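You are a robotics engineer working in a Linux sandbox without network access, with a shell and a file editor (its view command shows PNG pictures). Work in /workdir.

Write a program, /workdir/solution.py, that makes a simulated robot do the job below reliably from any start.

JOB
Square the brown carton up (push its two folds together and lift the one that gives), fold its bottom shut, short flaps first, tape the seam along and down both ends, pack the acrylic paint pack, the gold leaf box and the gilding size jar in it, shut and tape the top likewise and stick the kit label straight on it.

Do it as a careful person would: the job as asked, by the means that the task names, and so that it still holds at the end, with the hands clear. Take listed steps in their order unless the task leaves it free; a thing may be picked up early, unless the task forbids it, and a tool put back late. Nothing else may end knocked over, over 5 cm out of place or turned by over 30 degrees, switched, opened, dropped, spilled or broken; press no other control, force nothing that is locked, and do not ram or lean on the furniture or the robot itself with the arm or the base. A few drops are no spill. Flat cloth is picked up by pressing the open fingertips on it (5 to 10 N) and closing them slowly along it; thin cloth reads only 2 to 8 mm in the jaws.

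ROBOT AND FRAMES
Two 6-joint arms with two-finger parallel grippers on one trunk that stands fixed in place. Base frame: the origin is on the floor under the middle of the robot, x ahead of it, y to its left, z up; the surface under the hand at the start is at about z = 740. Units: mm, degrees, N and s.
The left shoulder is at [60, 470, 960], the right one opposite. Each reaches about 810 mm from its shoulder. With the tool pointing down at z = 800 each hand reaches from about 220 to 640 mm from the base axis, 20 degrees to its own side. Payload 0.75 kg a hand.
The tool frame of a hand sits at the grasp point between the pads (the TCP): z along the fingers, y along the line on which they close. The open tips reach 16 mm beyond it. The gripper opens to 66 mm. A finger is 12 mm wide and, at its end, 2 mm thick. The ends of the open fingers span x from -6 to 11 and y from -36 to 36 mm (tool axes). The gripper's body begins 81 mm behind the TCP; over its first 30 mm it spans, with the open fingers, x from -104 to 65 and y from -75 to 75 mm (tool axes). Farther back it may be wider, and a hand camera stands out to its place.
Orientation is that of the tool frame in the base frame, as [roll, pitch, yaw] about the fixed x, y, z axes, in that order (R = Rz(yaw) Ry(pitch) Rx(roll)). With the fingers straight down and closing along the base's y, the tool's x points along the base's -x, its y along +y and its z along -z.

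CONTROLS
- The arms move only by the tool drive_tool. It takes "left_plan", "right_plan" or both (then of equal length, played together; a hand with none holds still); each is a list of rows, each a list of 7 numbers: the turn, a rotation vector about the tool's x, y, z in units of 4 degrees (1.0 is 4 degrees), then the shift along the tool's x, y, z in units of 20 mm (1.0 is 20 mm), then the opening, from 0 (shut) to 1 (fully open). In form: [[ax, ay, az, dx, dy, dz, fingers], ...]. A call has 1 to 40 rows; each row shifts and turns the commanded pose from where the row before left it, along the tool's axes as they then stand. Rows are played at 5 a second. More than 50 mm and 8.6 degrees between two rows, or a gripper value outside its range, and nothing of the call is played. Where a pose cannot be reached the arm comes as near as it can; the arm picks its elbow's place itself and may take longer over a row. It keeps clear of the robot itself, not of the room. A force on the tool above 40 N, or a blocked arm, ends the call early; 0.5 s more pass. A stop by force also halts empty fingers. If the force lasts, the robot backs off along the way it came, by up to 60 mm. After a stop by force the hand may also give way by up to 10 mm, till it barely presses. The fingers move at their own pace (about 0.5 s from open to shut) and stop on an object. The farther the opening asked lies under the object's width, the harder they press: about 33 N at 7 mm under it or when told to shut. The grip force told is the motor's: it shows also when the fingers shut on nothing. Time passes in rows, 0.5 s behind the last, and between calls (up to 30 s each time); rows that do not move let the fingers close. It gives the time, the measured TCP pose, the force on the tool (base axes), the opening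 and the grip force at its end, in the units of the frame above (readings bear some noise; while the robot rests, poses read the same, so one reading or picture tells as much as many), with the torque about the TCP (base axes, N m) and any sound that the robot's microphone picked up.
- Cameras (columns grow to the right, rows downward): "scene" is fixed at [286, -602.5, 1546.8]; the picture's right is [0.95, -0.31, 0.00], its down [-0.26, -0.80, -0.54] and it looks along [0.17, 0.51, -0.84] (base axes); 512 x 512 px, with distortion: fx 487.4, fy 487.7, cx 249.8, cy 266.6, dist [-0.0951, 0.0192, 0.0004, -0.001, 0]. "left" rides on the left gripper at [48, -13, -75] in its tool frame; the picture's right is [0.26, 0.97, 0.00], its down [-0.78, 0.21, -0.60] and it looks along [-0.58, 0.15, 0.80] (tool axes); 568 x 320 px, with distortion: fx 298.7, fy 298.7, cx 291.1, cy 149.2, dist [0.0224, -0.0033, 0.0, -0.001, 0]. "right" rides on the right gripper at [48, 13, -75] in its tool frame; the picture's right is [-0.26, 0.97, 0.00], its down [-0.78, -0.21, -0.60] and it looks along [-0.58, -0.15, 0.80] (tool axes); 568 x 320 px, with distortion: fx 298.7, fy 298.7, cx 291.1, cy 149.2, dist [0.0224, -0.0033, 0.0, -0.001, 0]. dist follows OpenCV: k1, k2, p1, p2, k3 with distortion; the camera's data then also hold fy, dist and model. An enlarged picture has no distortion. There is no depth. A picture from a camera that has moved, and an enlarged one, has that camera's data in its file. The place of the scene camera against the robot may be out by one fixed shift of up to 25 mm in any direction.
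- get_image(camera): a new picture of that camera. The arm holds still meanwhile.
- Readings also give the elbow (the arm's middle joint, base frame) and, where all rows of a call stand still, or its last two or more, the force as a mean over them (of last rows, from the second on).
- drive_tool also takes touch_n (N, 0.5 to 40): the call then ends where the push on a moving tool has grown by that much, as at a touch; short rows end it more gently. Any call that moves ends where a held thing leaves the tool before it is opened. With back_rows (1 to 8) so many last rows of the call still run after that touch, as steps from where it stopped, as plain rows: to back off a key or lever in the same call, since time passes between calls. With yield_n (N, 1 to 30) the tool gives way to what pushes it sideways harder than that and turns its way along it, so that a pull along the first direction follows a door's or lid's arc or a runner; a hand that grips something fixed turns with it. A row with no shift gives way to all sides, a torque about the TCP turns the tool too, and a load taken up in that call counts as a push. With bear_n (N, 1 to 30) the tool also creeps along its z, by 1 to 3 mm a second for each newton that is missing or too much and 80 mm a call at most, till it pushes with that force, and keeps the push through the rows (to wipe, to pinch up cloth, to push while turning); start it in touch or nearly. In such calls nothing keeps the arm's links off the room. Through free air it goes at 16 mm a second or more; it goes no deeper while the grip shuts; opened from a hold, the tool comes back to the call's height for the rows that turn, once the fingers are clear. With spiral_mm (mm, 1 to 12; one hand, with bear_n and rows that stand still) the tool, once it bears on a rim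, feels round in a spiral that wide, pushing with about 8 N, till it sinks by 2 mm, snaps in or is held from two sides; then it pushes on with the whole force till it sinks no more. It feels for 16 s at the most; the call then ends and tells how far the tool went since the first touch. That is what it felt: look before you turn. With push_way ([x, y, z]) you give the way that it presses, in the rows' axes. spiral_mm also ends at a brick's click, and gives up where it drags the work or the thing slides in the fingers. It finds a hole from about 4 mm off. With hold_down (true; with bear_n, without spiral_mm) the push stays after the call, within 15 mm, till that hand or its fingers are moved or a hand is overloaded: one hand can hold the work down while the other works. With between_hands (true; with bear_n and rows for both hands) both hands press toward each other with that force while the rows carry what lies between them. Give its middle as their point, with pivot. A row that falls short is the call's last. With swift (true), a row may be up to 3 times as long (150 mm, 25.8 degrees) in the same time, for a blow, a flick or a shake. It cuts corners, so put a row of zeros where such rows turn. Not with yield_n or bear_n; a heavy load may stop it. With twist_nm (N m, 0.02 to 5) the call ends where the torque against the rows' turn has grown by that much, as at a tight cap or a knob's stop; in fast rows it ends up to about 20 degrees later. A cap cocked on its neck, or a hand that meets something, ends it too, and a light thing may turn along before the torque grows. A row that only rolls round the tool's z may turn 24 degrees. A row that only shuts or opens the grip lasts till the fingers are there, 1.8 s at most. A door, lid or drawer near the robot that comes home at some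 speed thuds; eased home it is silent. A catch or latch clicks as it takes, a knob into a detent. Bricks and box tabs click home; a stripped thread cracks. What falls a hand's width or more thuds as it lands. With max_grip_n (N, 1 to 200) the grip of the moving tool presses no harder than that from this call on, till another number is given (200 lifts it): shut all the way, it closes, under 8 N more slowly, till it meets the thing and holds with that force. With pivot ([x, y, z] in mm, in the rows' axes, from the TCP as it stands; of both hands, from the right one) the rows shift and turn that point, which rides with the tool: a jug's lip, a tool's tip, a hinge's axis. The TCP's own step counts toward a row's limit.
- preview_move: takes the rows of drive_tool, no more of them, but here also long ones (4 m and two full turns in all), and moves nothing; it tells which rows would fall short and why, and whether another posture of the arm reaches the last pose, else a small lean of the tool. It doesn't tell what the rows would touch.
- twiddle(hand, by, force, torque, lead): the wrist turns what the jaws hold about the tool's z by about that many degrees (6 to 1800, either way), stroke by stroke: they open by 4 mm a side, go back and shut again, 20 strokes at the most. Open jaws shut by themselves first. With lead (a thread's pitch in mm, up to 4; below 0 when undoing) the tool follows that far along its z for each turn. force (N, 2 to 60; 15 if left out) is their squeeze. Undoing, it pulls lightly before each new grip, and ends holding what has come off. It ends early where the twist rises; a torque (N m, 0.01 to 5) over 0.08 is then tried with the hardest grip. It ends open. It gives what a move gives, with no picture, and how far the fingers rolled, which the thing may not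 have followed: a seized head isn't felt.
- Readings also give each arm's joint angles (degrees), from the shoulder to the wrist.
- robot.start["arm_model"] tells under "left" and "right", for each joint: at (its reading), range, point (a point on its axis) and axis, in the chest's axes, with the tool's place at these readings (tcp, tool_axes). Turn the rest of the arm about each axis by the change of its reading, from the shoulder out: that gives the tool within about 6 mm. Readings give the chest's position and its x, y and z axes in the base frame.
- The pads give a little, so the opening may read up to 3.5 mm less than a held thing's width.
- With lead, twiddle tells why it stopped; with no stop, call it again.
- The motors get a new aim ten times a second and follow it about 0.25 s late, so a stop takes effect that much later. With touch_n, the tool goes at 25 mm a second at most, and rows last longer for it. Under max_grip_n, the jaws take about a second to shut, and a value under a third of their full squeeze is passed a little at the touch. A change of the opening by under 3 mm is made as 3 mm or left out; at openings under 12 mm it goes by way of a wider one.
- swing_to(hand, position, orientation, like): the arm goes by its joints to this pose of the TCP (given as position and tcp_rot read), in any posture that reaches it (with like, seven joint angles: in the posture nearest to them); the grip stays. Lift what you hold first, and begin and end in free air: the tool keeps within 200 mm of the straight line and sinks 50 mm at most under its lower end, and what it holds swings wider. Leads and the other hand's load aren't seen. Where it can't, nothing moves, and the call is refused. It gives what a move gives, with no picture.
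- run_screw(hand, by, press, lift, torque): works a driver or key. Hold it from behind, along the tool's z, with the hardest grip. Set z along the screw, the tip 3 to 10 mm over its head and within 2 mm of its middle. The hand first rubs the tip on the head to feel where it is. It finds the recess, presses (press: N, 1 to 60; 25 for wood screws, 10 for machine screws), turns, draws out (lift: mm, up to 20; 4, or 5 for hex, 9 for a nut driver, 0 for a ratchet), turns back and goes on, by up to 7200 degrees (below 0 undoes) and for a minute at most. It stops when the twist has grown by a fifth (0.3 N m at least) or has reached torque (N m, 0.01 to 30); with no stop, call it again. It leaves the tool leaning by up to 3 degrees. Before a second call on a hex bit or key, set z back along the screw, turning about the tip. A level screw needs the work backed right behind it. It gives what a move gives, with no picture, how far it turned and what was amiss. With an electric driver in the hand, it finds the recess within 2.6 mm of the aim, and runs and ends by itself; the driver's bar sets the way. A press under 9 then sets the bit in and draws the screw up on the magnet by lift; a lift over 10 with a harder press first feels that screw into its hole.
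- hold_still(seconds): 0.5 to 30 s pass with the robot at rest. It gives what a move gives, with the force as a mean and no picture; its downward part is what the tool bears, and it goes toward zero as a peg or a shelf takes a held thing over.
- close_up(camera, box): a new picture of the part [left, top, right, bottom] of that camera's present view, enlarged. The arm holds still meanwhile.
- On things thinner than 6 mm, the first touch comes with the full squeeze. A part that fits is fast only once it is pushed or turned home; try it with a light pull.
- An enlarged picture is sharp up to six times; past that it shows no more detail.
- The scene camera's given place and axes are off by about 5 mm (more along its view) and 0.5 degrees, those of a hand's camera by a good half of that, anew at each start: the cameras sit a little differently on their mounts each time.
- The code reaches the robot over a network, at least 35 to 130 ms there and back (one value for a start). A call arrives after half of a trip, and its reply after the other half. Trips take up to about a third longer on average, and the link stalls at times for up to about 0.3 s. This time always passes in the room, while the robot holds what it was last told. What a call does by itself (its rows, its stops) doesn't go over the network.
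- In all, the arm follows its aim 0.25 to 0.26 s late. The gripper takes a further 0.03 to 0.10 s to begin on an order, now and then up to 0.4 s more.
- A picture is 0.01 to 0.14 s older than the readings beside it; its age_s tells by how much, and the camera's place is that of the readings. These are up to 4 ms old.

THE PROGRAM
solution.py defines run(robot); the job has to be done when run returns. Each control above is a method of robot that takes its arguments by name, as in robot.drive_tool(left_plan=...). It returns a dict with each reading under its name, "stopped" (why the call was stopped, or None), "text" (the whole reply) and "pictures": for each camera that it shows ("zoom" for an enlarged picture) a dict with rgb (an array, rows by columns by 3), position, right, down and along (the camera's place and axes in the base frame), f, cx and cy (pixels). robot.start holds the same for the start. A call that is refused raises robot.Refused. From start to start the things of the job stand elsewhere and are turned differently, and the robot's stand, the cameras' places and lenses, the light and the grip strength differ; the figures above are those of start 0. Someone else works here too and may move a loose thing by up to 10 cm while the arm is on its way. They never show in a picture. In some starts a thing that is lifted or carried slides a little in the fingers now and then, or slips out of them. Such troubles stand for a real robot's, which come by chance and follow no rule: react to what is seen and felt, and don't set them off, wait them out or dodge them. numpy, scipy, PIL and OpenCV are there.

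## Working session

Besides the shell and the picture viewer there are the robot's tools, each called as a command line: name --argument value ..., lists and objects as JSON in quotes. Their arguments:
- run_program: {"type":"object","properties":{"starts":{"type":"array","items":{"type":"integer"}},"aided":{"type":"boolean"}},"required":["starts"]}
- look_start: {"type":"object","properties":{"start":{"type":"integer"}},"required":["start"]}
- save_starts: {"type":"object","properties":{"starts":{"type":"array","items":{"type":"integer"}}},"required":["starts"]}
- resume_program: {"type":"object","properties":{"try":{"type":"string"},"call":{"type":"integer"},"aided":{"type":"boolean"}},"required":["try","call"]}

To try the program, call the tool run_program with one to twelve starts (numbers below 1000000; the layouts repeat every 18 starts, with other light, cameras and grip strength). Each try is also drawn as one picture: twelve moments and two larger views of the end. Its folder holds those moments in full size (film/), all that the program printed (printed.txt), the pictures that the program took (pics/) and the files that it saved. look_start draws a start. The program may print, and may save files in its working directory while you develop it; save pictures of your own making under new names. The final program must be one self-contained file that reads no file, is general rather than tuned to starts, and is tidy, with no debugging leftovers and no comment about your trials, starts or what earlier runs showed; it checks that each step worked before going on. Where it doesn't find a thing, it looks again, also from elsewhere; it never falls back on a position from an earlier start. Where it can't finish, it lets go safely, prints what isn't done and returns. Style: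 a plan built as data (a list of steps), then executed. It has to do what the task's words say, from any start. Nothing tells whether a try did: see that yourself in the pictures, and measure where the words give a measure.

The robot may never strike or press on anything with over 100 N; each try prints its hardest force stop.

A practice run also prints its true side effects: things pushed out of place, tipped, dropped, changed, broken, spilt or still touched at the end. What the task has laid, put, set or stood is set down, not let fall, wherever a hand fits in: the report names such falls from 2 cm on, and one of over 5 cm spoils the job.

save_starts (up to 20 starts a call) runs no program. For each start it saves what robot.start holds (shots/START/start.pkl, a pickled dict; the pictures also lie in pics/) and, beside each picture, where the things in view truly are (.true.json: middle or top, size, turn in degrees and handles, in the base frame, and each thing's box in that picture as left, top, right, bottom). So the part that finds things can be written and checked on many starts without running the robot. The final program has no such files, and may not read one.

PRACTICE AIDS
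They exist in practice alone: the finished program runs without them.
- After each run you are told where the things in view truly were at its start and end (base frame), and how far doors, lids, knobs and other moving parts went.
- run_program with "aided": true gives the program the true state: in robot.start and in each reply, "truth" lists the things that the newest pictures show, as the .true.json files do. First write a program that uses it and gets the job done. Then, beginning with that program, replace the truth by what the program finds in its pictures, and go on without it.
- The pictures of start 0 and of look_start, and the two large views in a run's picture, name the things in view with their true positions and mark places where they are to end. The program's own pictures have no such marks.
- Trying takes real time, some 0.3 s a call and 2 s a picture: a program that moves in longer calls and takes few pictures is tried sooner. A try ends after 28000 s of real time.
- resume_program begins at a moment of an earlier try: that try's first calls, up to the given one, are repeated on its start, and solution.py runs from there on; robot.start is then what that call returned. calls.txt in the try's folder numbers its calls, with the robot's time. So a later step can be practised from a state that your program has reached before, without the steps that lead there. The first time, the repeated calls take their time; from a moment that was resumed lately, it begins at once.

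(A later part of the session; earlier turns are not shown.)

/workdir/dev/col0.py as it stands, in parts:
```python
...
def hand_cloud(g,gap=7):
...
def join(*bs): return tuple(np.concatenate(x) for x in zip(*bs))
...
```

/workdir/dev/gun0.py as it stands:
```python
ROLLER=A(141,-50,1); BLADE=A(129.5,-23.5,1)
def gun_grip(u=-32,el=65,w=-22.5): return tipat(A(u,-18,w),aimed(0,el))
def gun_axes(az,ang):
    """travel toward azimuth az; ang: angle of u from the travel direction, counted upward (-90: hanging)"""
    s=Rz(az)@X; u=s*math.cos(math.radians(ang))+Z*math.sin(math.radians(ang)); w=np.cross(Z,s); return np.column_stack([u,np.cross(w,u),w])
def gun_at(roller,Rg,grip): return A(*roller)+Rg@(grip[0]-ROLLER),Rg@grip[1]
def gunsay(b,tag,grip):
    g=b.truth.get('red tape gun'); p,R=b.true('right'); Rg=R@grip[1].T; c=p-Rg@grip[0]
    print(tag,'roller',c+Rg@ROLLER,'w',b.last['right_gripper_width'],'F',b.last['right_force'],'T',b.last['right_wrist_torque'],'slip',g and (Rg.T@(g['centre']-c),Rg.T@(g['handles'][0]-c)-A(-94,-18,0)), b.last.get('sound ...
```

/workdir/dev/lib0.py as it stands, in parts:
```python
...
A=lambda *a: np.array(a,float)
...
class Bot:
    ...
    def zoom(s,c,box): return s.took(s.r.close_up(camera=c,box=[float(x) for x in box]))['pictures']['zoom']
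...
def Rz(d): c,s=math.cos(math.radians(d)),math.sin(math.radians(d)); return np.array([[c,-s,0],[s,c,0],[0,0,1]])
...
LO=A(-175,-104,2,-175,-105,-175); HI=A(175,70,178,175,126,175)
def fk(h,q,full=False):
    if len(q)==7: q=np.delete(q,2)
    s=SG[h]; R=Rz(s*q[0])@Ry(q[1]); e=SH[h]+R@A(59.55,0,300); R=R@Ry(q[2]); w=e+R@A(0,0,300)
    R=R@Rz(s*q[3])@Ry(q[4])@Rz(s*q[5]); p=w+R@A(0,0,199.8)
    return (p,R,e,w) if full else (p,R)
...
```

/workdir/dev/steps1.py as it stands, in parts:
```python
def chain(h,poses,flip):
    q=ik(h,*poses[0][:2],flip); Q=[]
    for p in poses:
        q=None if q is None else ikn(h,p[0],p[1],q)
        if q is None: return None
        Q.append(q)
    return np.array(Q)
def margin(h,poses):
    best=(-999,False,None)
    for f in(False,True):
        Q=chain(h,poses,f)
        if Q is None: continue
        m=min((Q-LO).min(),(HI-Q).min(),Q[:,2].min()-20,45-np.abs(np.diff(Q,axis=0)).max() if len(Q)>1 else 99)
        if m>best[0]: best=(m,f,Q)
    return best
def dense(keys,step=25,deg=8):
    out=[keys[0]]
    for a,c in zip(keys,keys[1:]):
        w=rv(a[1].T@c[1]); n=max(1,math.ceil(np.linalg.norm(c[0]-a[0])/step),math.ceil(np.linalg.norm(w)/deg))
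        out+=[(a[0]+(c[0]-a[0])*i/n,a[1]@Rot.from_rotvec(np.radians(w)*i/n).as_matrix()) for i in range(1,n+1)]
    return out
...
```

View /workdir/runs/039_start13/film.png

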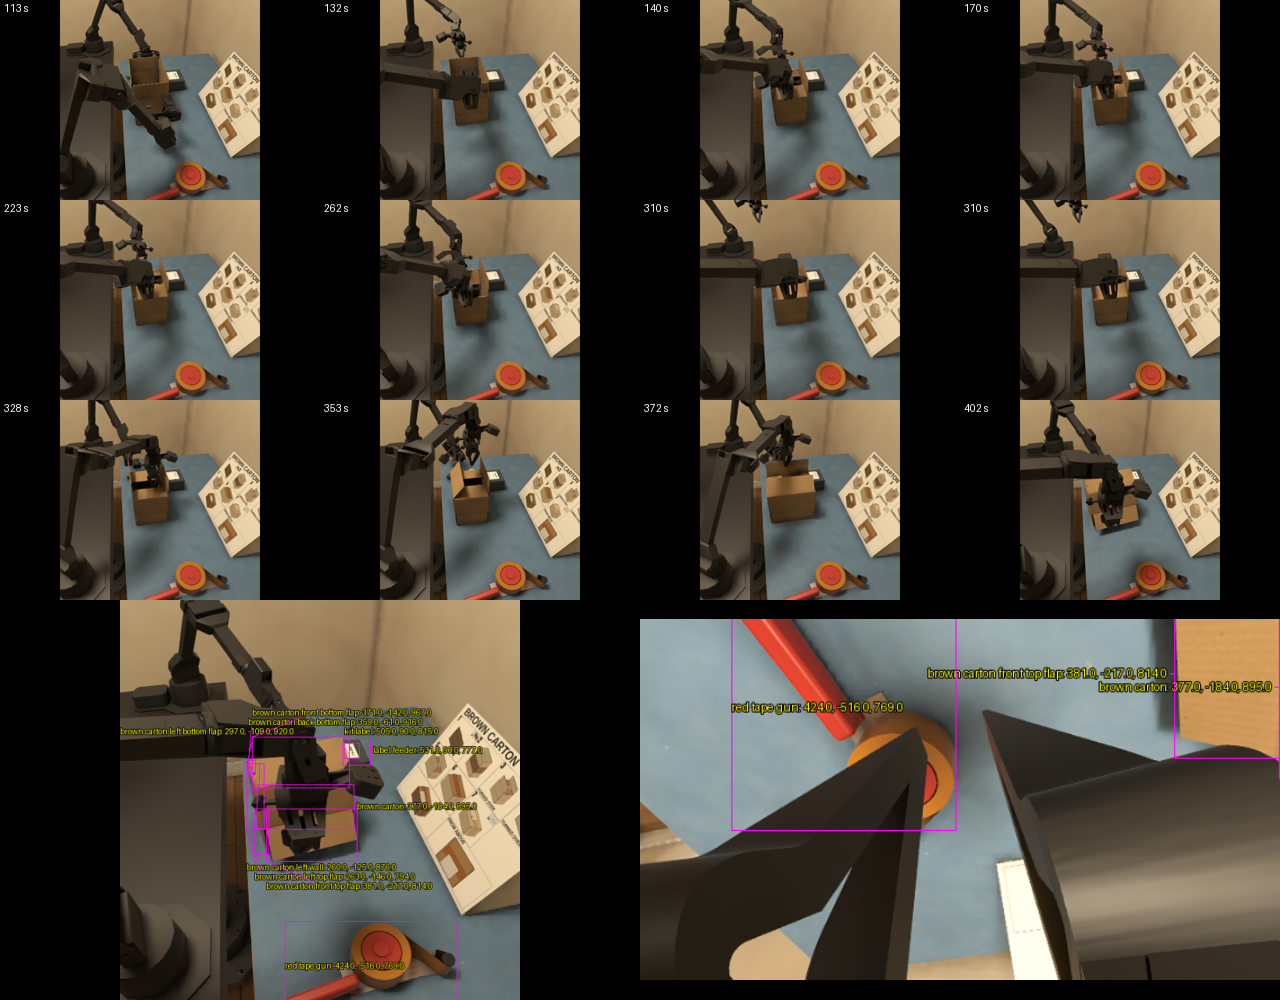

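```bash
cd /workdir; head -30 runs/039_start13/printed.txt; cat runs/039_start13/calls.txt | tail -60 | cut -c1-100; cat dev/vis0.py dev/col0.py
```

```text
stood t=310 mid [360.3 -88.5 866. ] x [   1.4 -100.     0. ] z [ -0.   0. 100.] ang 88.8 bot [ 1.2 78.2  0.  78.5] top [ 1.  -0.   1.7  1.2] res 1.4
margin left 37 False
margin right 20 False
shorts t=328 mid [360.2 -88.5 866. ] x [   1.3 -100.    -0. ] z [  0.1  -0.  100. ] ang 88.8 bot [ 1.2 95.8  0.  96.3] top [ 1.  -0.   1.6  1.2] res 1.9
pinched t=333 mid [361.  -89.  866.1] x [   0.9 -100.    -0.1] z [  0.2  -0.1 100. ] ang 89.3 bot [ 1.4 97.1  0.  98. ] top [ 0.9 -0.   1.5  1.2] res 2.1
20 t=335 mid [361.  -89.  867.2] x [   0.5 -100.     0. ] z [  1.6   0.  100. ] ang 89.7 bot [16. 98.  0. 99.] top [ 0.9 -0.   0.1  1.2] res 2.1
40 t=337 mid [361.8 -89.4 867.2] x [  -0. -100.    0.] z [  1.5   0.  100. ] ang 90.1 bot [35.5 98.2  0.  99.3] top [ 0.9 -0.   0.1  1.2] res 1.9
60 t=338 mid [361.8 -89.4 867. ] x [  -0.1 -100.     0. ] z [  1.5   0.  100. ] ang 90.2 bot [56.  98.3  0.  99.3] top [ 0.9 -0.   0.2  1.2] res 1.6
80 t=340 mid [361.7 -89.4 867. ] x [  -0.1 -100.     0. ] z [  1.4   0.  100. ] ang 90.2 bot [72.8 98.4  0.  99.4] top [ 0.9 -0.   0.2  1.2] res 1.6
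right out t=342 mid [364.2 -89.1 867.1] x [   0.2 -100.    -0. ] z [  1.3  -0.  100. ] ang 89.8 bot [72.6 88.6  0.  88.6] top [ 0.9 -0.   1.3  1.2] res 1.8
first t=353 mid [363.8 -88.  866. ] x [   0.6 -100.     0. ] z [  0.1   0.  100. ] ang 88.8 bot [41.  84.8  0.  87.3] top [ 0.9 -0.   1.3  1.2] res 1.4
stood t=353 mid [363.8 -88.  866. ] x [   0.6 -100.     0. ] z [  0.1   0.  100. ] ang 88.8 bot [41.  84.8  0.  87.3] top [ 0.9 -0.   1.3  1.2] res 1.4
margin right 2 False
pinched t=364 mid [363.2 -88.  865.9] x [   0.6 -100.     0. ] z [ -0.3   0.  100. ] ang 88.8 bot [40.9 84.8  0.  87.3] top [ nan -0.   1.3  1.2] res 1.4
turned t=372 mid [369.8 -98.4 866.3] x [100.    0.    0.1] z [ -0.1   0.2 100. ] ang 88.8 bot [40.7 84.8 -0.4 87.3] top [ nan -0.   0.1  1.2] res 1.8
26 t=373 mid [364.9 -94.8 865.9] x [100.    2.4  -0. ] z [  0.   -0.2 100. ] ang 88.9 bot [40.1 84.7 17.  87.1] top [ nan -0.   0.9  1.2] res 1.6
31 t=375 mid [364.8 -94.9 866.2] x [100.    2.3  -0.2] z [  0.2   0.  100. ] ang 89.8 bot [39.1 85.7 37.5 85.9] top [ nan -0.   0.9  1.2] res 1.8
36 t=377 mid [368.8 -75.6 876. ] x [100.    1.3   0. ] z [  0.3 -25.2  96.8] ang 89.7 bot [39.7 86.5 43.6 86.1] top [ nan  2.7  1.  -0.2] res 1.6
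second t=388 mid [ 364.  -104.1  864.3] x [100.    2.7  -0. ] z [  0.1  -2.2 100. ] ang 89.7 bot [38.9 85.6 23.1 86. ] top [ nan  1.2  0.9 -0.3] res 1.8
stood t=390 mid [ 364.  -104.   864.2] x [100.    2.8  -0.1] z [  0.2  -2.3 100. ] ang 89.7 bot [38.9 85.6 23.1 86. ] top [ nan  nan  0.9 -0.3] res 1.7
margin left 35 False
0 t=395 mid [ 373.  -160.   864.2] x [99.  13.9  0.1] z [  0.2  -2.1 100. ] ang 89.7 bot [38.9 85.6 24.5 86. ] top [-19.5   1.2   1.1  -0.3] res 1.5
1 t=397 mid [ 370.5 -142.1  868.4] x [99.  13.9  0.1] z [-0.9  5.1 99.9] ang 89.9 bot [38.9 86.6 46.8 86.6] top [-19.5   1.2   7.7  -0.3] res 1.4
3 t=398 mid [ 368.  -122.3  876.2] x [99.1 13.6 -0.1] z [-2.6 19.4 98.1] ang 89.9 bot [38.9 88.9 77.4 88.9] top [-19.5   1.2   8.1  -0.3] res 1.7
6 t=400 mid [ 366.5 -111.5  876.9] x [99.  13.9 -0.1] z [-3.3 24.9 96.8] ang 89.9 bot [38.9 90.  90.3 92.2] top [-19.5   1.2  10.7  -0.3] res 1.8
12 t=402 mid [ 366.2 -110.6  875.6] x [99.  13.8 -0. ] z [-3.3 24.1 97. ] ang 89.9 bot [38.9 90.  90.3 92.1] top [-19.5   1.2  12.6  -0.3] res 1.6
shut l t=402 tip [ 328.1 -118.8  929.2] err [-1.2 -3.7  8.7] F [ 1.6 -4.8 11.2] w 39.4
133 297.7 s drive_tool
134 299.2 s drive_tool
135 300.4 s drive_tool
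136 306.1 s hold_still
137 307.6 s drive_tool
138 307.7 s get_image
139 310.4 s drive_tool
140 310.5 s get_image
141 310.6 s get_image
142 316.7 s swing_to
143 320.8 s swing_to
144 322.2 s drive_tool
145 323.0 s drive_tool
146 323.9 s drive_tool
147 324.7 s drive_tool
148 325.7 s drive_tool
149 327.6 s drive_tool
150 328.6 s drive_tool
151 329.5 s drive_tool
152 330.8 s drive_tool
153 333.3 s drive_tool
154 335.0 s drive_tool
155 336.7 s drive_tool
156 338.3 s drive_tool
157 339.9 s drive_tool
158 342.2 s drive_tool
159 347.8 s hold_still
160 350.0 s drive_tool
161 351.5 s drive_tool
162 352.8 s drive_tool
163 352.9 s get_image
164 354.8 s swing_to
165 356.1 s drive_tool
166 356.9 s drive_tool
167 357.8 s drive_tool
168 358.6 s drive_tool
169 360.0 s drive_tool
170 360.9 s drive_tool
171 361.7 s drive_tool
172 364.4 s drive_tool
173 369.9 s drive_tool
174 370.9 s drive_tool
175 371.7 s drive_tool
176 373.4 s drive_tool
177 375.0 s drive_tool
178 376.6 s drive_tool
179 383.3 s hold_still
180 385.3 s drive_tool
181 387.1 s drive_tool
182 388.4 s drive_tool
183 389.9 s swing_to
184 390.0 s get_image
185 391.8 s swing_to
186 393.1 s drive_tool
187 394.8 s drive_tool
188 396.7 s drive_tool
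189 398.3 s drive_tool
190 400.0 s drive_tool
191 401.6 s drive_tool
192 401.7 s close_up
from scipy.optimize import least_squares
L,W,HS,HL,FL,TH=210.,150.,94.,101.,75.,3.5
FW={'long':204.,'short':142.}
WALLS=('front','right','back','left')
def carton(p,R,ang,top=(0,0,0,0),bot=(0,0,0,0),dims=None):
    """panels (centre, axes, half sizes); frame: origin mid of the front wall's inner face, x along it to the right, y into the carton, z to the top"""
    L_,W_,HS_,HL_,FL_,TH_,FWL,FWS=dims if dims is not None else (L,W,HS,HL,FL,TH,FW['long'],FW['short'])
    d=A(math.cos(math.radians(ang)),math.sin(math.radians(ang)),0)
    c=[A(-L_/2,0,0),A(L_/2,0,0),A(L_/2,0,0)+W_*d,A(-L_/2,0,0)+W_*d]
    C,Ax,S=[],[],[]
    for i in range(4):
        a,b=c[i],c[(i+1)%4]; t=unit(b-a); n=np.cross(t,Z); m=(a+b)/2
        h=(HS_ if i%2 else HL_)/2; w=(FWS if i%2 else FWL)/2
        C.append(m+n*TH_/2); Ax.append(np.column_stack([t,n,Z])); S.append(((W_ if i%2 else L_)/2,TH_/2,h))
        for s,f in((1,top[i]),(-1,bot[i])):
            f=math.radians(f); e=s*Z*math.cos(f)-n*math.sin(f); o=n*math.cos(f)+s*Z*math.sin(f)
            C.append(m+s*h*Z+e*FL_/2+o*TH_/2); Ax.append(np.column_stack([t,o,e])); S.append((w,TH_/2,FL_/2))
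    return np.array(C)@R.T+p,R@np.array(Ax),np.array(S)
def flat_pose(c,yaw):
    x=Rz(yaw)@X; return A(c[0],c[1],740+TH),np.column_stack([x,Z,np.cross(x,Z)])
def hits(o,D,boxes):
    """distance along each ray D from o to each box (inf: missed)"""
    C,Ax,S=boxes
    oo=np.einsum('bij,bi->bj',Ax,o-C); dd=np.einsum('bij,ni->nbj',Ax,D); dd[np.abs(dd)<1e-9]=1e-9
    t1=(-S-oo)/dd; t2=(S-oo)/dd; lo=np.minimum(t1,t2).max(-1); hi=np.maximum(t1,t2).min(-1)
    return np.where((lo<=hi)&(lo>0),lo,np.inf)
def edge_samples(boxes,gap=12):
    I,U,T=[],[],[]
    for i,s in enumerate(boxes[2]):
        for k in range(3):
            if s[k]<5: continue
            n=max(2,int(2*s[k]/gap)); j,l=[a for a in range(3) if a!=k]
            for a in(-1,1):
                for b in(-1,1):
                    u=np.zeros((n,3)); u[:,k]=(np.arange(n)+.5)/n*2-1; u[:,j]=a; u[:,l]=b
                    I+=[i]*n; U.append(u); T+=[k]*n
    return np.array(I),np.vstack(U),np.array(T)
def at(boxes,I,U): return boxes[0][I]+np.einsum('nij,nj->ni',boxes[1][I],U*boxes[2][I])
def outline(pic,boxes,gap=12):
    I,U,T=edge_samples(boxes,gap); P=at(boxes,I,U); o=pic['position']; D=P-o
    side=np.cross(boxes[1][I,:,T],D); side/=np.linalg.norm(side,axis=1)[:,None]
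    side*=np.sign(np.einsum('ni,ni->n',side,P-boxes[0][I]))[:,None]
    keep=np.isinf(hits(o,D+side*.05,boxes).min(1))&np.isinf(hits(o,D+side*3,boxes).min(1))&(D@pic['along']>20)
    uv=project(pic,P); n=project(pic,P+side)-uv
    t=project(pic,P+boxes[1][I,:,T])-uv; m=np.stack([t[:,1],-t[:,0]],1); m/=np.linalg.norm(m,axis=1)[:,None]+1e-9
    m*=np.sign((m*n).sum(1))[:,None]
    H,Wd=pic['rgb'].shape[:2]; keep&=(uv>3).all(1)&(uv[:,0]<Wd-4)&(uv[:,1]<H-4)
    return I[keep],U[keep],uv[keep],m[keep]
def warm(rgb,sig=.8):
    f=cv2.GaussianBlur(rgb.astype(np.float32),(0,0),sig)
    return (f[...,0]-f[...,2])/(f.sum(-1)+30)
def finger_mask(pic,h,g,grow=7):
    m=np.zeros(pic['rgb'].shape[:2],np.uint8); cam=dict(pic,position=CAM_P[h],right=CAM_R[h][:,0],down=CAM_R[h][:,1],along=CAM_R[h][:,2],dist=None)
    for s in(-1,1):
        o=33*g; P=[(x,s*(o+y),16) for x in(-6,7) for y in(0,2)]+[(x,s*(o+y),-48) for x in(-26,26) for y in(6,26)]
        cv2.fillConvexPoly(m,cv2.convexHull(np.round(project(cam,np.array(P))).astype(np.int32)),1)
    return cv2.dilate(m,np.ones((2*grow+1,2*grow+1),np.uint8))>0
def find_edges(f,mask,uv,n,r):
    s=np.arange(-r-3,r+3.01,.5); q=(uv[:,None]+n[:,None]*s[None,:,None]).astype(np.float32)
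    v=cv2.remap(f,q[...,0],q[...,1],cv2.INTER_LINEAR,borderMode=cv2.BORDER_REPLICATE)
    bad=cv2.remap(mask.astype(np.uint8),q[...,0],q[...,1],cv2.INTER_NEAREST,borderValue=1)>0
    k=np.r_[np.ones(4),0,-np.ones(4)].astype(np.float32)/4
    g=cv2.filter2D(v,-1,k[None]); g[cv2.dilate(bad.astype(np.uint8),np.ones((1,7),np.uint8))>0]=0; g[:,:5]=0; g[:,-5:]=0
    j=np.argmax(g*(1-.4*(s/(r+3))**2),1).clip(1,len(s)-2); i=np.arange(len(j))
    a,b,c=g[i,j-1],g[i,j],g[i,j+1]; den=a-2*b+c
    off=s[j]+.5*np.clip(np.where(den<-1e-6,.5*(a-c)/np.minimum(den,-1e-6),0),-1,1)
    return off,np.where((a>0)&(c>0),b,0)
def moved(pic,x,about=None):
    Q=Rot.from_rotvec(np.radians(x[3:6])).as_matrix(); c=pic['position'] if about is None else about
    return dict(pic,position=c+Q@(pic['position']-c)+x[:3],right=Q@pic['right'],down=Q@pic['down'],along=Q@pic['along'])
def locate_cam(pic,boxes,mask,radii=(40,25,12,6,3,2),sig=A(15,15,15,3,3,3)):
    f=warm(pic['rgb']); x=np.zeros(6)
    lin=cv2.GaussianBlur(pic['rgb'].astype(np.float32),(0,0),.6); lin=(lin[...,0]-lin[...,2])/400
    for r in radii:
        I,U,uv,n=outline(moved(pic,x),boxes,8); off,st=find_edges(f if r>3 else lin,mask,uv,n,r); ok=st>.04
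        P=at(boxes,I,U)[ok]; tgt=(uv+n*off[:,None])[ok]; n=n[ok]; sc=max(.4,r/6)
        res=lambda x: np.r_[((project(moved(pic,x),P)-tgt)*n).sum(1)/sc,x/sig]
        s=least_squares(res,x,loss='cauchy'); x=s.x
    e=s.fun[:-6]*sc
    return x,np.linalg.inv(s.jac.T@s.jac),(np.abs(e)<1).sum(),len(ok),np.median(np.abs(e)),(I[ok],U[ok],tgt,n)
def hexa(a,b,gap=7):
    """surface points of the solid between two quadrilaterals"""
    V=np.array([a,b],float); n=lambda d:np.linspace(0,1,int(np.linalg.norm(d,axis=-1).max()/gap)+2)
    u,v,w=np.meshgrid(n(V[:,[1,2]]-V[:,[0,3]]),n(V[:,[3,2]]-V[:,[0,1]]),n(V[1]-V[0]),indexing='ij')
    k=(u%1==0)|(v%1==0)|(w%1==0); u,v,w=(t[k][:,None] for t in(u,v,w))
    f=lambda Q:(1-u)*(1-v)*Q[0]+u*(1-v)*Q[1]+u*v*Q[2]+(1-u)*v*Q[3]
    return (1-w)*f(V[0])+w*f(V[1])
def quad(x0,x1,y0,y1,z): return [(x0,y0,z),(x1,y0,z),(x1,y1,z),(x0,y1,z)]
def hand_cloud(g,gap=7):
    o=33*g; F=[]
    for s in(-1,1):
        F+=[hexa(quad(-6,9,s*o,s*(o+2),17),quad(-26,26,s*(o+6),s*(o+27),-50),gap),hexa(quad(-26,26,s*(o+6),s*(o+27),-50),quad(-26,26,s*(o+6),s*(o+27),-70),gap)]
    B=[hexa(quad(-30,30,-75,75,-70),quad(-30,30,-75,75,-97),gap),hexa(quad(-30,30,-35,35,-97),quad(-30,30,-30,30,-200),2*gap),
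       hexa(quad(36,65,-27,27,-64),quad(30,65,-27,27,-92),gap),
       hexa([(-92,-21,-82),(-104,-21,-105),(-104,21,-105),(-92,21,-82)],[(-50,-21,-102),(-60,-21,-130),(-60,21,-130),(-50,21,-102)],gap),
       hexa(quad(-60,-30,-21,21,-105),quad(-60,-30,-21,21,-135),gap)]
    return np.vstack(F),np.vstack(B)
def gaps(P,boxes):
    C,Ax,S=boxes; d=np.abs(np.einsum('bij,nbi->nbj',Ax,P[:,None]-C))-S
    return np.linalg.norm(np.maximum(d,0),axis=2)+np.minimum(d.max(2),0)
def join(*bs): return tuple(np.concatenate(x) for x in zip(*bs))
def block(c,size,yaw=0): return np.array([c],float),Rz(yaw)[None],np.array([size],float)/2
def standing(mid,az,up=(0,0,0,0),dn=(0,0,0,0)): R=Rz(az); return carton(A(*mid)-75*R[:,1],R,90,up,dn)
```

```bash
cd /workdir; ls -la v | head -60; ls runs/004_start3/pics runs/002_start1/pics runs/003_start0/pics | head -80
```

```text
total 10864
drwxr-xr-x 2 agent agent    4096 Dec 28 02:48 .
drwxr-xr-x 8 agent agent    4096 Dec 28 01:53 ..
-rw-r--r-- 1 agent agent  160805 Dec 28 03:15 a.jpg
-rw-r--r-- 1 agent agent  182564 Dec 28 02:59 a.png
-rw-r--r-- 1 agent agent 3398366 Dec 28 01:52 all0.png
-rw-r--r-- 1 agent agent 3321839 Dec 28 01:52 all1.png
-rw-r--r-- 1 agent agent  971741 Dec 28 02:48 film.png
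-rw-r--r-- 1 agent agent 3070789 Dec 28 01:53 z.png
runs/002_start1/pics:
000_left.json
000_left.png
000_right.json
000_right.png
000_scene.json
000_scene.png

runs/003_start0/pics:
000_left.json
000_left.png
000_right.json
000_right.png
000_scene.json
000_scene.png
003_scene.json
003_scene.png
004_right.json
004_right.png
005_zoom.json
005_zoom.png
006_zoom.json
006_zoom.png
007_zoom.json
007_zoom.png
008_zoom.json
008_zoom.png
009_zoom.json
009_zoom.png
010_zoom.json
010_zoom.png
011_zoom.json
011_zoom.png
012_zoom.json
012_zoom.png
013_zoom.json
013_zoom.png

runs/004_start3/pics:
000_left.json
000_left.png
000_right.json
000_right.png
000_scene.json
000_scene.png
005_right.json
005_right.png
007_zoom.json
007_zoom.png
011_right.json
011_right.png
012_zoom.json
012_zoom.png
017_right.json
017_right.png
018_zoom.json
018_zoom.png
023_right.json
023_right.png
024_zoom.json
024_zoom.png
029_right.json
029_right.png
030_zoom.json
030_zoom.png
035_right.json
035_right.png
036_zoom.json
036_zoom.png
041_right.json
041_right.png
042_zoom.json
042_zoom.png
045_scene.json
045_scene.png
046_zoom.json
046_zoom.png
047_zoom.json
047_zoom.png
048_zoom.json
```

```bash
cd /workdir; cat dev/sheet.py; python - <<'E'
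import cv2,glob,numpy as np
fs=sorted(glob.glob('runs/003_start0/pics/*zoom.png'))+sorted(glob.glob('runs/004_start3/pics/*zoom.png'))
ims=[]
for f in fs:
    im=cv2.imread(f); s=260/max(im.shape[:2]); im=cv2.resize(im,None,fx=s,fy=s,interpolation=cv2.INTER_AREA); c=np.zeros((260,260,3),np.uint8); c[:im.shape[0],:im.shape[1]]=im
    cv2.putText(c,f[5:8]+'/'+f.split('/')[-1][:3],(2,14),0,.5,(0,255,0),1); ims.append(c)
while len(ims)%6: ims.append(ims[0]*0)
cv2.imwrite('v/a.jpg',np.vstack([np.hstack(ims[i:i+6]) for i in range(0,len(ims),6)]))
E
```

```text
#!/usr/bin/env python3
"""sheet.py out cols cellw files... : contact sheet"""
import sys,cv2,numpy as np,os
out,cols,w=sys.argv[1],int(sys.argv[2]),int(sys.argv[3]); fs=sys.argv[4:]
ims=[]
for f in fs:
    im=cv2.imread(f); s=w/im.shape[1]; im=cv2.resize(im,None,fx=s,fy=s,interpolation=cv2.INTER_AREA if s<1 else cv2.INTER_CUBIC)
    cv2.putText(im,os.path.basename(f)[:-4],(4,14),0,0.5,(0,255,255),1); ims.append(im)
rows=[]
for i in range(0,len(ims),cols):
    r=ims[i:i+cols]; h=max(x.shape[0] for x in r); c=np.zeros((h,w*cols,3),np.uint8)
    for j,x in enumerate(r): c[:x.shape[0],j*w:j*w+min(w,x.shape[1])]=x[:,:w]
    rows.append(c)
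cv2.imwrite('/workdir/v/'+out+'.jpg',np.vstack(rows),[1,90])
```

View /workdir/v/a.jpg

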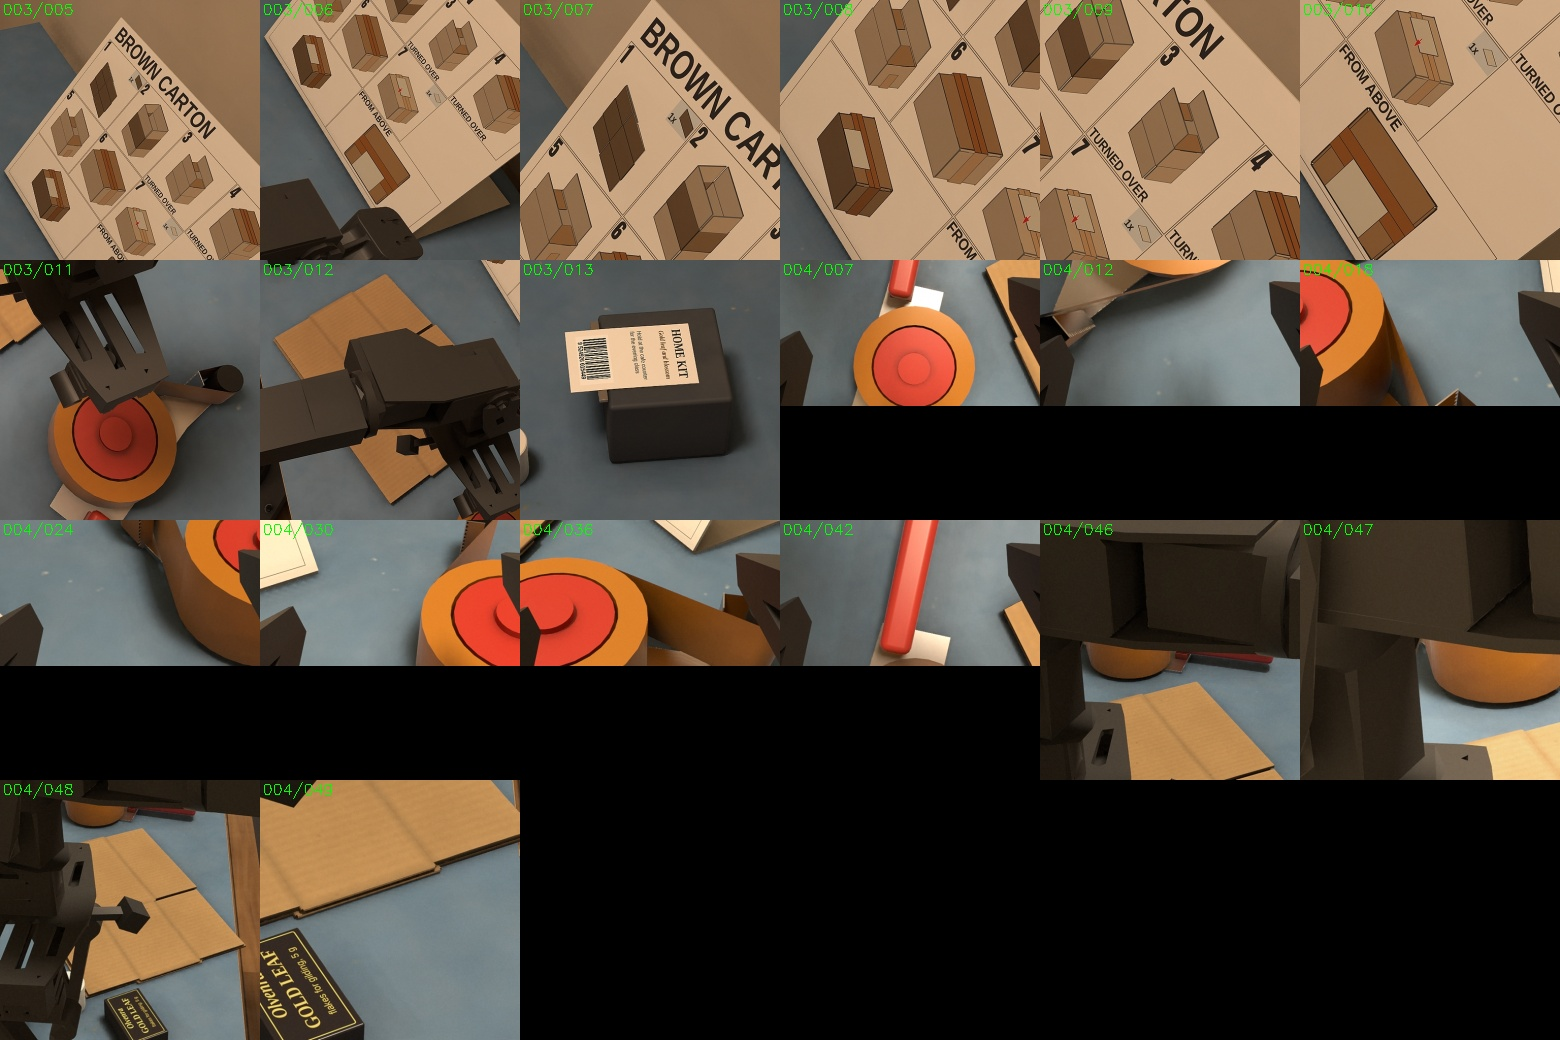

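```bash
cd /workdir; python dev/sheet.py a 3 560 runs/004_start3/pics/0{05,11,17,23,29,35}_right.png runs/003_start0/pics/011_zoom.png runs/004_start3/pics/0{12,18}_zoom.png
```

```text
(no output)
```

View /workdir/v/a.jpg

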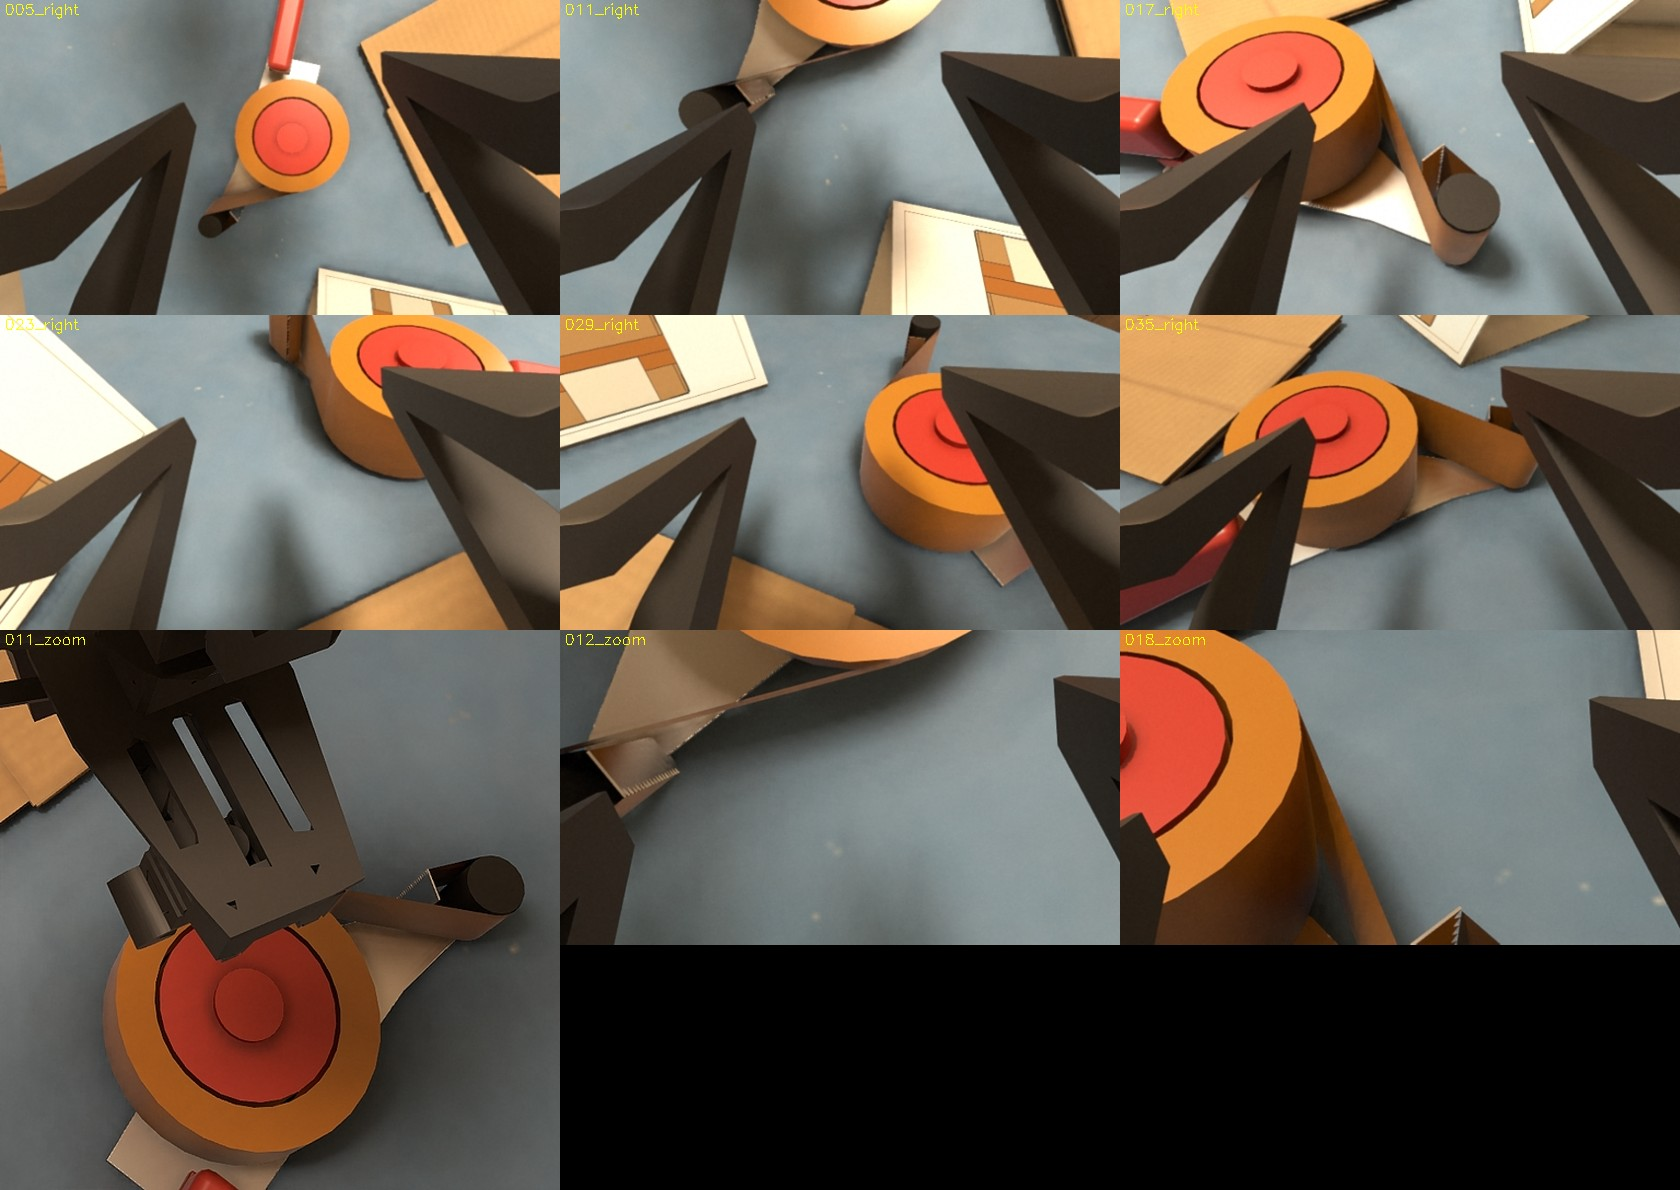

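```bash
cd /workdir; cat > dev/t4.py <<'E'
exec(''.join(open('/workdir/dev/'+f).read() for f in 'lib0.py vis0.py lib1.py gun0.py col0.py steps0.py steps1.py'.split()))
grip=gun_grip(-35)
def stroke(c,az,top,a0=-70,a1=-120,a2=-165,d=45):
    s=Rz(az)@X; c=A(*c,top); r=12.5; h=108.5
    K=[(c-(h+r+20)*s-d*Z,a0),(c-(h+r)*s-d*Z,a0),(c-(h+r)*s,a0),(c-h*s+r*Z,-90),(c+r*Z,a1),(c+h*s+r*Z,-150),(c+(h+r)*s,a2),(c+(h+r)*s-d*Z,a2),(c+(h+r)*s-d*Z,-120)]
    return dense([gun_at(p,gun_axes(az,a),grip) for p,a in K])
P=np.vstack(hand_cloud(0,20))
for top in (919.5,848):
  print('top',top)
  for az in (90,105,120,135,150,165,180,-90):
    row=[]
    for c in ((360,-50),(360,-100),(360,-150),(360,-200),(400,-100),(400,-150),(400,-200),(420,-250)):
        K=stroke(c,az,top); m,f,Q=margin('right',K)
        if Q is None: row.append('     -     '); continue
        cl=999
        for q in Q:
            p,R,e,w=fk('right',q,True); pts=np.vstack([P@R.T+p]); d=np.maximum(pts[:,0]-190,pts[:,2]-833).min()
            seg=e+(w-e)*np.linspace(0,1,6)[:,None]; d=min(d,(np.maximum(seg[:,0]-190,seg[:,2]-833)-40).min(),pts[:,2].min()-740); cl=min(cl,d)
        row.append('%4d %4d %d'%(m,cl,f))
    print('%4d'%az,' | '.join(row))
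E
python dev/t4.py
```

```text
top 919.5
  90      -      |      -      |      -      |      -      |      -      |      -      |      -      |      -     
 105      -      |      -      |      -      |  -76   47 0 |      -      |      -      |  -73   50 0 |  -76   58 0
 120      -      |      -      |  -75   47 0 |  -79   47 0 |      -      |  -73   47 0 |  -77   47 0 |  -80   47 0
 135  -68   47 0 |  -74   47 0 |  -78   47 0 |  -81   47 0 |  -72   47 0 |  -77   47 0 |  -80   47 0 |  -82   47 0
 150  -74   47 0 |  -79   47 0 |  -82   47 0 |  -83   47 0 |  -79   47 0 |  -83   47 0 |  -85   47 0 |  -15   47 0
 165  -86   47 0 |  -89   47 0 |    2   47 0 |   -3   47 0 |   20   47 0 |  -13   47 1 |  -17   47 0 |  -75   47 0
 180      -      |      -      |  -69   47 0 |  -32   47 0 |      -      |      -      |      -      |      -     
 -90      -      |      -      |      -      |      -      |      -      |      -      |      -      |      -     
top 848
  90      -      |      -      |      -      |      -      |      -      |      -      |      -      |      -     
 105      -      |      -      |      -      |  -30   -1 1 |      -      |      -      | -107   19 0 |  -15   27 1
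 120      -      |      -      |  -23  -23 0 |  -19  -23 1 |      -      | -101  -20 0 |  -99  -20 0 |  -95  -12 0
 135   -1  -23 1 |  -41  -23 0 |  -95  -23 0 |  -94  -23 0 |  -94  -23 0 |  -92  -23 0 |  -89  -23 0 |  -85  -23 0
 150  -87  -23 0 |  -85  -23 0 |  -84  -23 0 |  -83  -23 0 |  -80  -23 0 |  -78  -23 0 |  -76  -23 0 |  -73  -23 0
 165  -70  -23 0 |  -69  -23 0 |  -70  -23 0 |  -74  -23 0 |  -61  -23 0 |  -62  -23 0 |  -64  -23 0 |  -61  -23 0
 180      -      |  -51  -23 0 |  -56  -23 0 |  -65  -23 0 |      -      |      -      |      -      |      -     
 -90      -      |      -      |      -      |      -      |      -      |      -      |      -      |      -     
```

```bash
cd /workdir; cat > dev/t4.py <<'E'
exec(''.join(open('/workdir/dev/'+f).read() for f in 'lib0.py vis0.py lib1.py gun0.py col0.py steps0.py steps1.py'.split()))
import sys
def stroke(c,az,top,grip,a0=-90,a1=-115,a2=-145,d=45):
    s=Rz(az)@X; c=A(*c,top); r=12.5; h=108.5
    K=[(c-(h+r+20)*s-d*Z,a0),(c-(h+r)*s-d*Z,a0),(c-(h+r)*s,a0),(c-h*s+r*Z,-95),(c+r*Z,a1),(c+h*s+r*Z,-135),(c+(h+r)*s,a2),(c+(h+r)*s-d*Z,a2),(c+(h+r)*s-d*Z,-110)]
    return dense([gun_at(p,gun_axes(az,a),grip) for p,a in K],15,4)
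P=np.vstack(hand_cloud(0,20))
for grip in (gun_grip(-35),gun_grip(-50,85)):
 for top in (919.5,848):
  print('top',top,' lim q3min q5min clear flip')
  for az in (90,105,120,135,150,165,180):
    row=[]
    for c in ((360,-50),(360,-100),(360,-150),(360,-200),(420,-150),(420,-220),(480,-250)):
        K=stroke(c,az,top,grip); best=None
        for f in(0,1):
            Q=chain('right',K,f)
            if Q is None: continue
            m=min((Q-LO).min(),(HI-Q).min())
            if best is None or m>best[0]: best=(m,Q,f)
        if best is None: row.append('        -        '); continue
        m,Q,f=best; cl=999
        for q in Q:
            p,R,e,w=fk('right',q,True); pts=np.vstack([P@R.T+p]); d=np.maximum(pts[:,0]-190,pts[:,2]-833).min()
            seg=e+(w-e)*np.linspace(0,1,6)[:,None]; d=min(d,(np.maximum(seg[:,0]-190,seg[:,2]-833)-40).min(),pts[:,2].min()-740); cl=min(cl,d)
        row.append('%4d %3d %2d %3d %d'%(m,Q[:,2].min(),np.abs(Q[:,4]).min(),cl,f))
    print('%4d'%az,' | '.join(row))
E
python dev/t4.py
```

```text
top 919.5  lim q3min q5min clear flip
  90         -         |         -         |         -         |         -         |         -         |         -         |         -        
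 105         -         |         -         |    8  19 14 112 0 |   26  58  4 112 0 |         -         |  -82  62  1 112 0 |  -80  67  8 122 0
 120         -         |   14  45  0 112 1 |  -83  68  5 112 0 |  -85  85 13 112 1 |  -79  67  9 112 0 |  -83  90 11 112 0 |  -81  95 10 112 0
 135  -75  62 10 112 0 |  -80  80 11 112 0 |  -84  95 11 112 0 |  -85 107 11 112 0 |  -81  95 10 112 0 |  -84 104  9 112 0 |  -85  90  7 112 0
 150  -77  92 10 112 0 |  -82  98  9 112 0 |  -84 102  8 112 0 |  -84 104  9 112 0 |  -86  88  6 112 0 |  -89  90  5 112 0 |  -58  73  1 112 0
 165  -88  76  5 112 0 |  -94  82  4 112 0 |  -97  87  2 112 0 | -103  90  3 112 0 |  -59  69  1 112 0 |  -69  73  2 112 0 |  -40  49  5 112 0
 180  -68  54  2 112 0 |  -64  63  2 112 0 |  -68  70  2 112 0 | -250  74  6 112 0 |  -27  43  8 112 0 |   10  51  6 112 0 |         -        
top 848  lim q3min q5min clear flip
  90         -         |         -         |         -         |         -         |         -         |    0  15 24  91 0 |    3  27 14 109 0
 105         -         |         -         |    6  35 19  40 0 |    5  64  8  40 0 |    3  26 13  55 0 | -107  68  4  55 0 | -104  73  1  87 0
 120         -         | -108  52  6  40 0 | -106  74  3  40 0 |   26  90  1  40 0 | -104  73  2  40 0 |  -99  95  3  40 0 |  -94 100  3  57 0
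 135   22  68  0  40 0 | -100  85  2  40 0 |  -97  99  3  40 0 |  -95 112  4  40 0 |  -93 100  3  40 0 |  -88 113  5  40 0 |  -78  99  7  40 0
 150  -91  97  2  40 0 |  -88 107  5  40 0 |  -85 110  6  40 0 |  -85 113  6  40 0 |  -77  96  7  40 0 |  -73  98 10  40 0 |  -57  81 14  40 0
 165  -71  85  7  40 0 |  -69  91 10  40 0 |  -69  95 11  40 0 |  -72  97 11  40 0 |  -54  77 15  40 0 |  -53  81 16  40 0 |  -21  59 22  40 0
 180  -43  62 16  40 0 |  -44  71 18  40 0 |  -47  77 17  40 0 |  -56  81 12  40 0 |  -14  54 23  40 0 |    1  60 27  40 0 |    4  17 49  40 0
top 919.5  lim q3min q5min clear flip
  90         -         |         -         |         -         |   20  53 47 103 0 |         -         |   21  55 34 116 0 |   16  58 26 143 0
 105         -         |    9  31 38 102 0 |   24  61 30 102 0 |    1  80 20 102 0 |   13  58 26 102 0 |  -87  83 19 102 0 |  -83  87 19 123 0
 120   10  49 24 102 0 |  -89  71 21 102 0 |  -86  88 18 102 0 |  -83 102 17 102 0 |  -82  87 19 102 0 |  -77 106 19 102 0 |  -69 109 20 102 0
 135  -81  82 18 102 0 |  -77  97 19 102 0 |  -74 110 19 102 0 |  -73 121 19 102 0 |  -67 109 20 102 0 |  -63 115 20 102 0 |  -50 101 23 102 0
 150  -63 104 19 102 0 |  -61 109 21 102 0 |  -60 112 21 102 0 |  -60 114 21 102 0 |  -47  98 24 102 0 |  -44 100 24 102 0 |  -20  82 28 102 0
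 165  -39  87 24 102 0 |  -38  93 26 102 0 |  -39  96 25 102 0 |  -42  98 22 102 0 |  -15  79 29 102 0 |   -6  82 28 102 0 |   17  59 42 102 0
 180   -2  65 31 102 0 |    0  72 31 102 0 |    4  78 31 102 0 |    6  81 28 102 0 |   18  54 45 102 0 |    9  60 56 102 0 |         -        
top 848  lim q3min q5min clear flip
  90         -         |         -         |   -5  16 63  52 0 |   13  57 55  52 0 |         -         |   14  59 46  71 0 |    9  62 40  76 0
 105         -         |    4  38 48  32 0 |   17  65 43  32 0 |    0  83 38  32 0 |    8  62 40  56 0 |  -83  86 35  56 0 |  -77  90 34  71 0
 120    6  54 37  31 0 |  -84  75 36  31 0 |  -81  91 35  31 0 |  -79 105 35  31 0 |  -76  90 34  32 0 |  -71 109 35  32 0 |  -62 113 35  57 0
 135  -74  86 32  31 0 |  -71 100 34  31 0 |  -68 113 36  31 0 |  -67 124 36  31 0 |  -60 113 35  31 0 |  -56 120 37  31 0 |  -42 105 39  32 0
 150  -55 109 33  31 0 |  -53 114 36  31 0 |  -52 117 38  31 0 |  -52 118 39  31 0 |  -40 102 39  31 0 |  -36 104 42  31 0 |  -16  87 46  31 0
 165  -32  91 38  31 0 |  -31  97 42  31 0 |  -31 100 44  31 0 |  -32 102 44  31 0 |  -12  83 46  31 0 |   -5  86 48  31 0 |   15  65 57  31 0
 180   -2  69 47  31 0 |    0  77 49  31 0 |    2  82 50  31 0 |    2  85 52  31 0 |   16  60 58  31 0 |    6  65 69  31 0 |    6  31 79  31 0
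```

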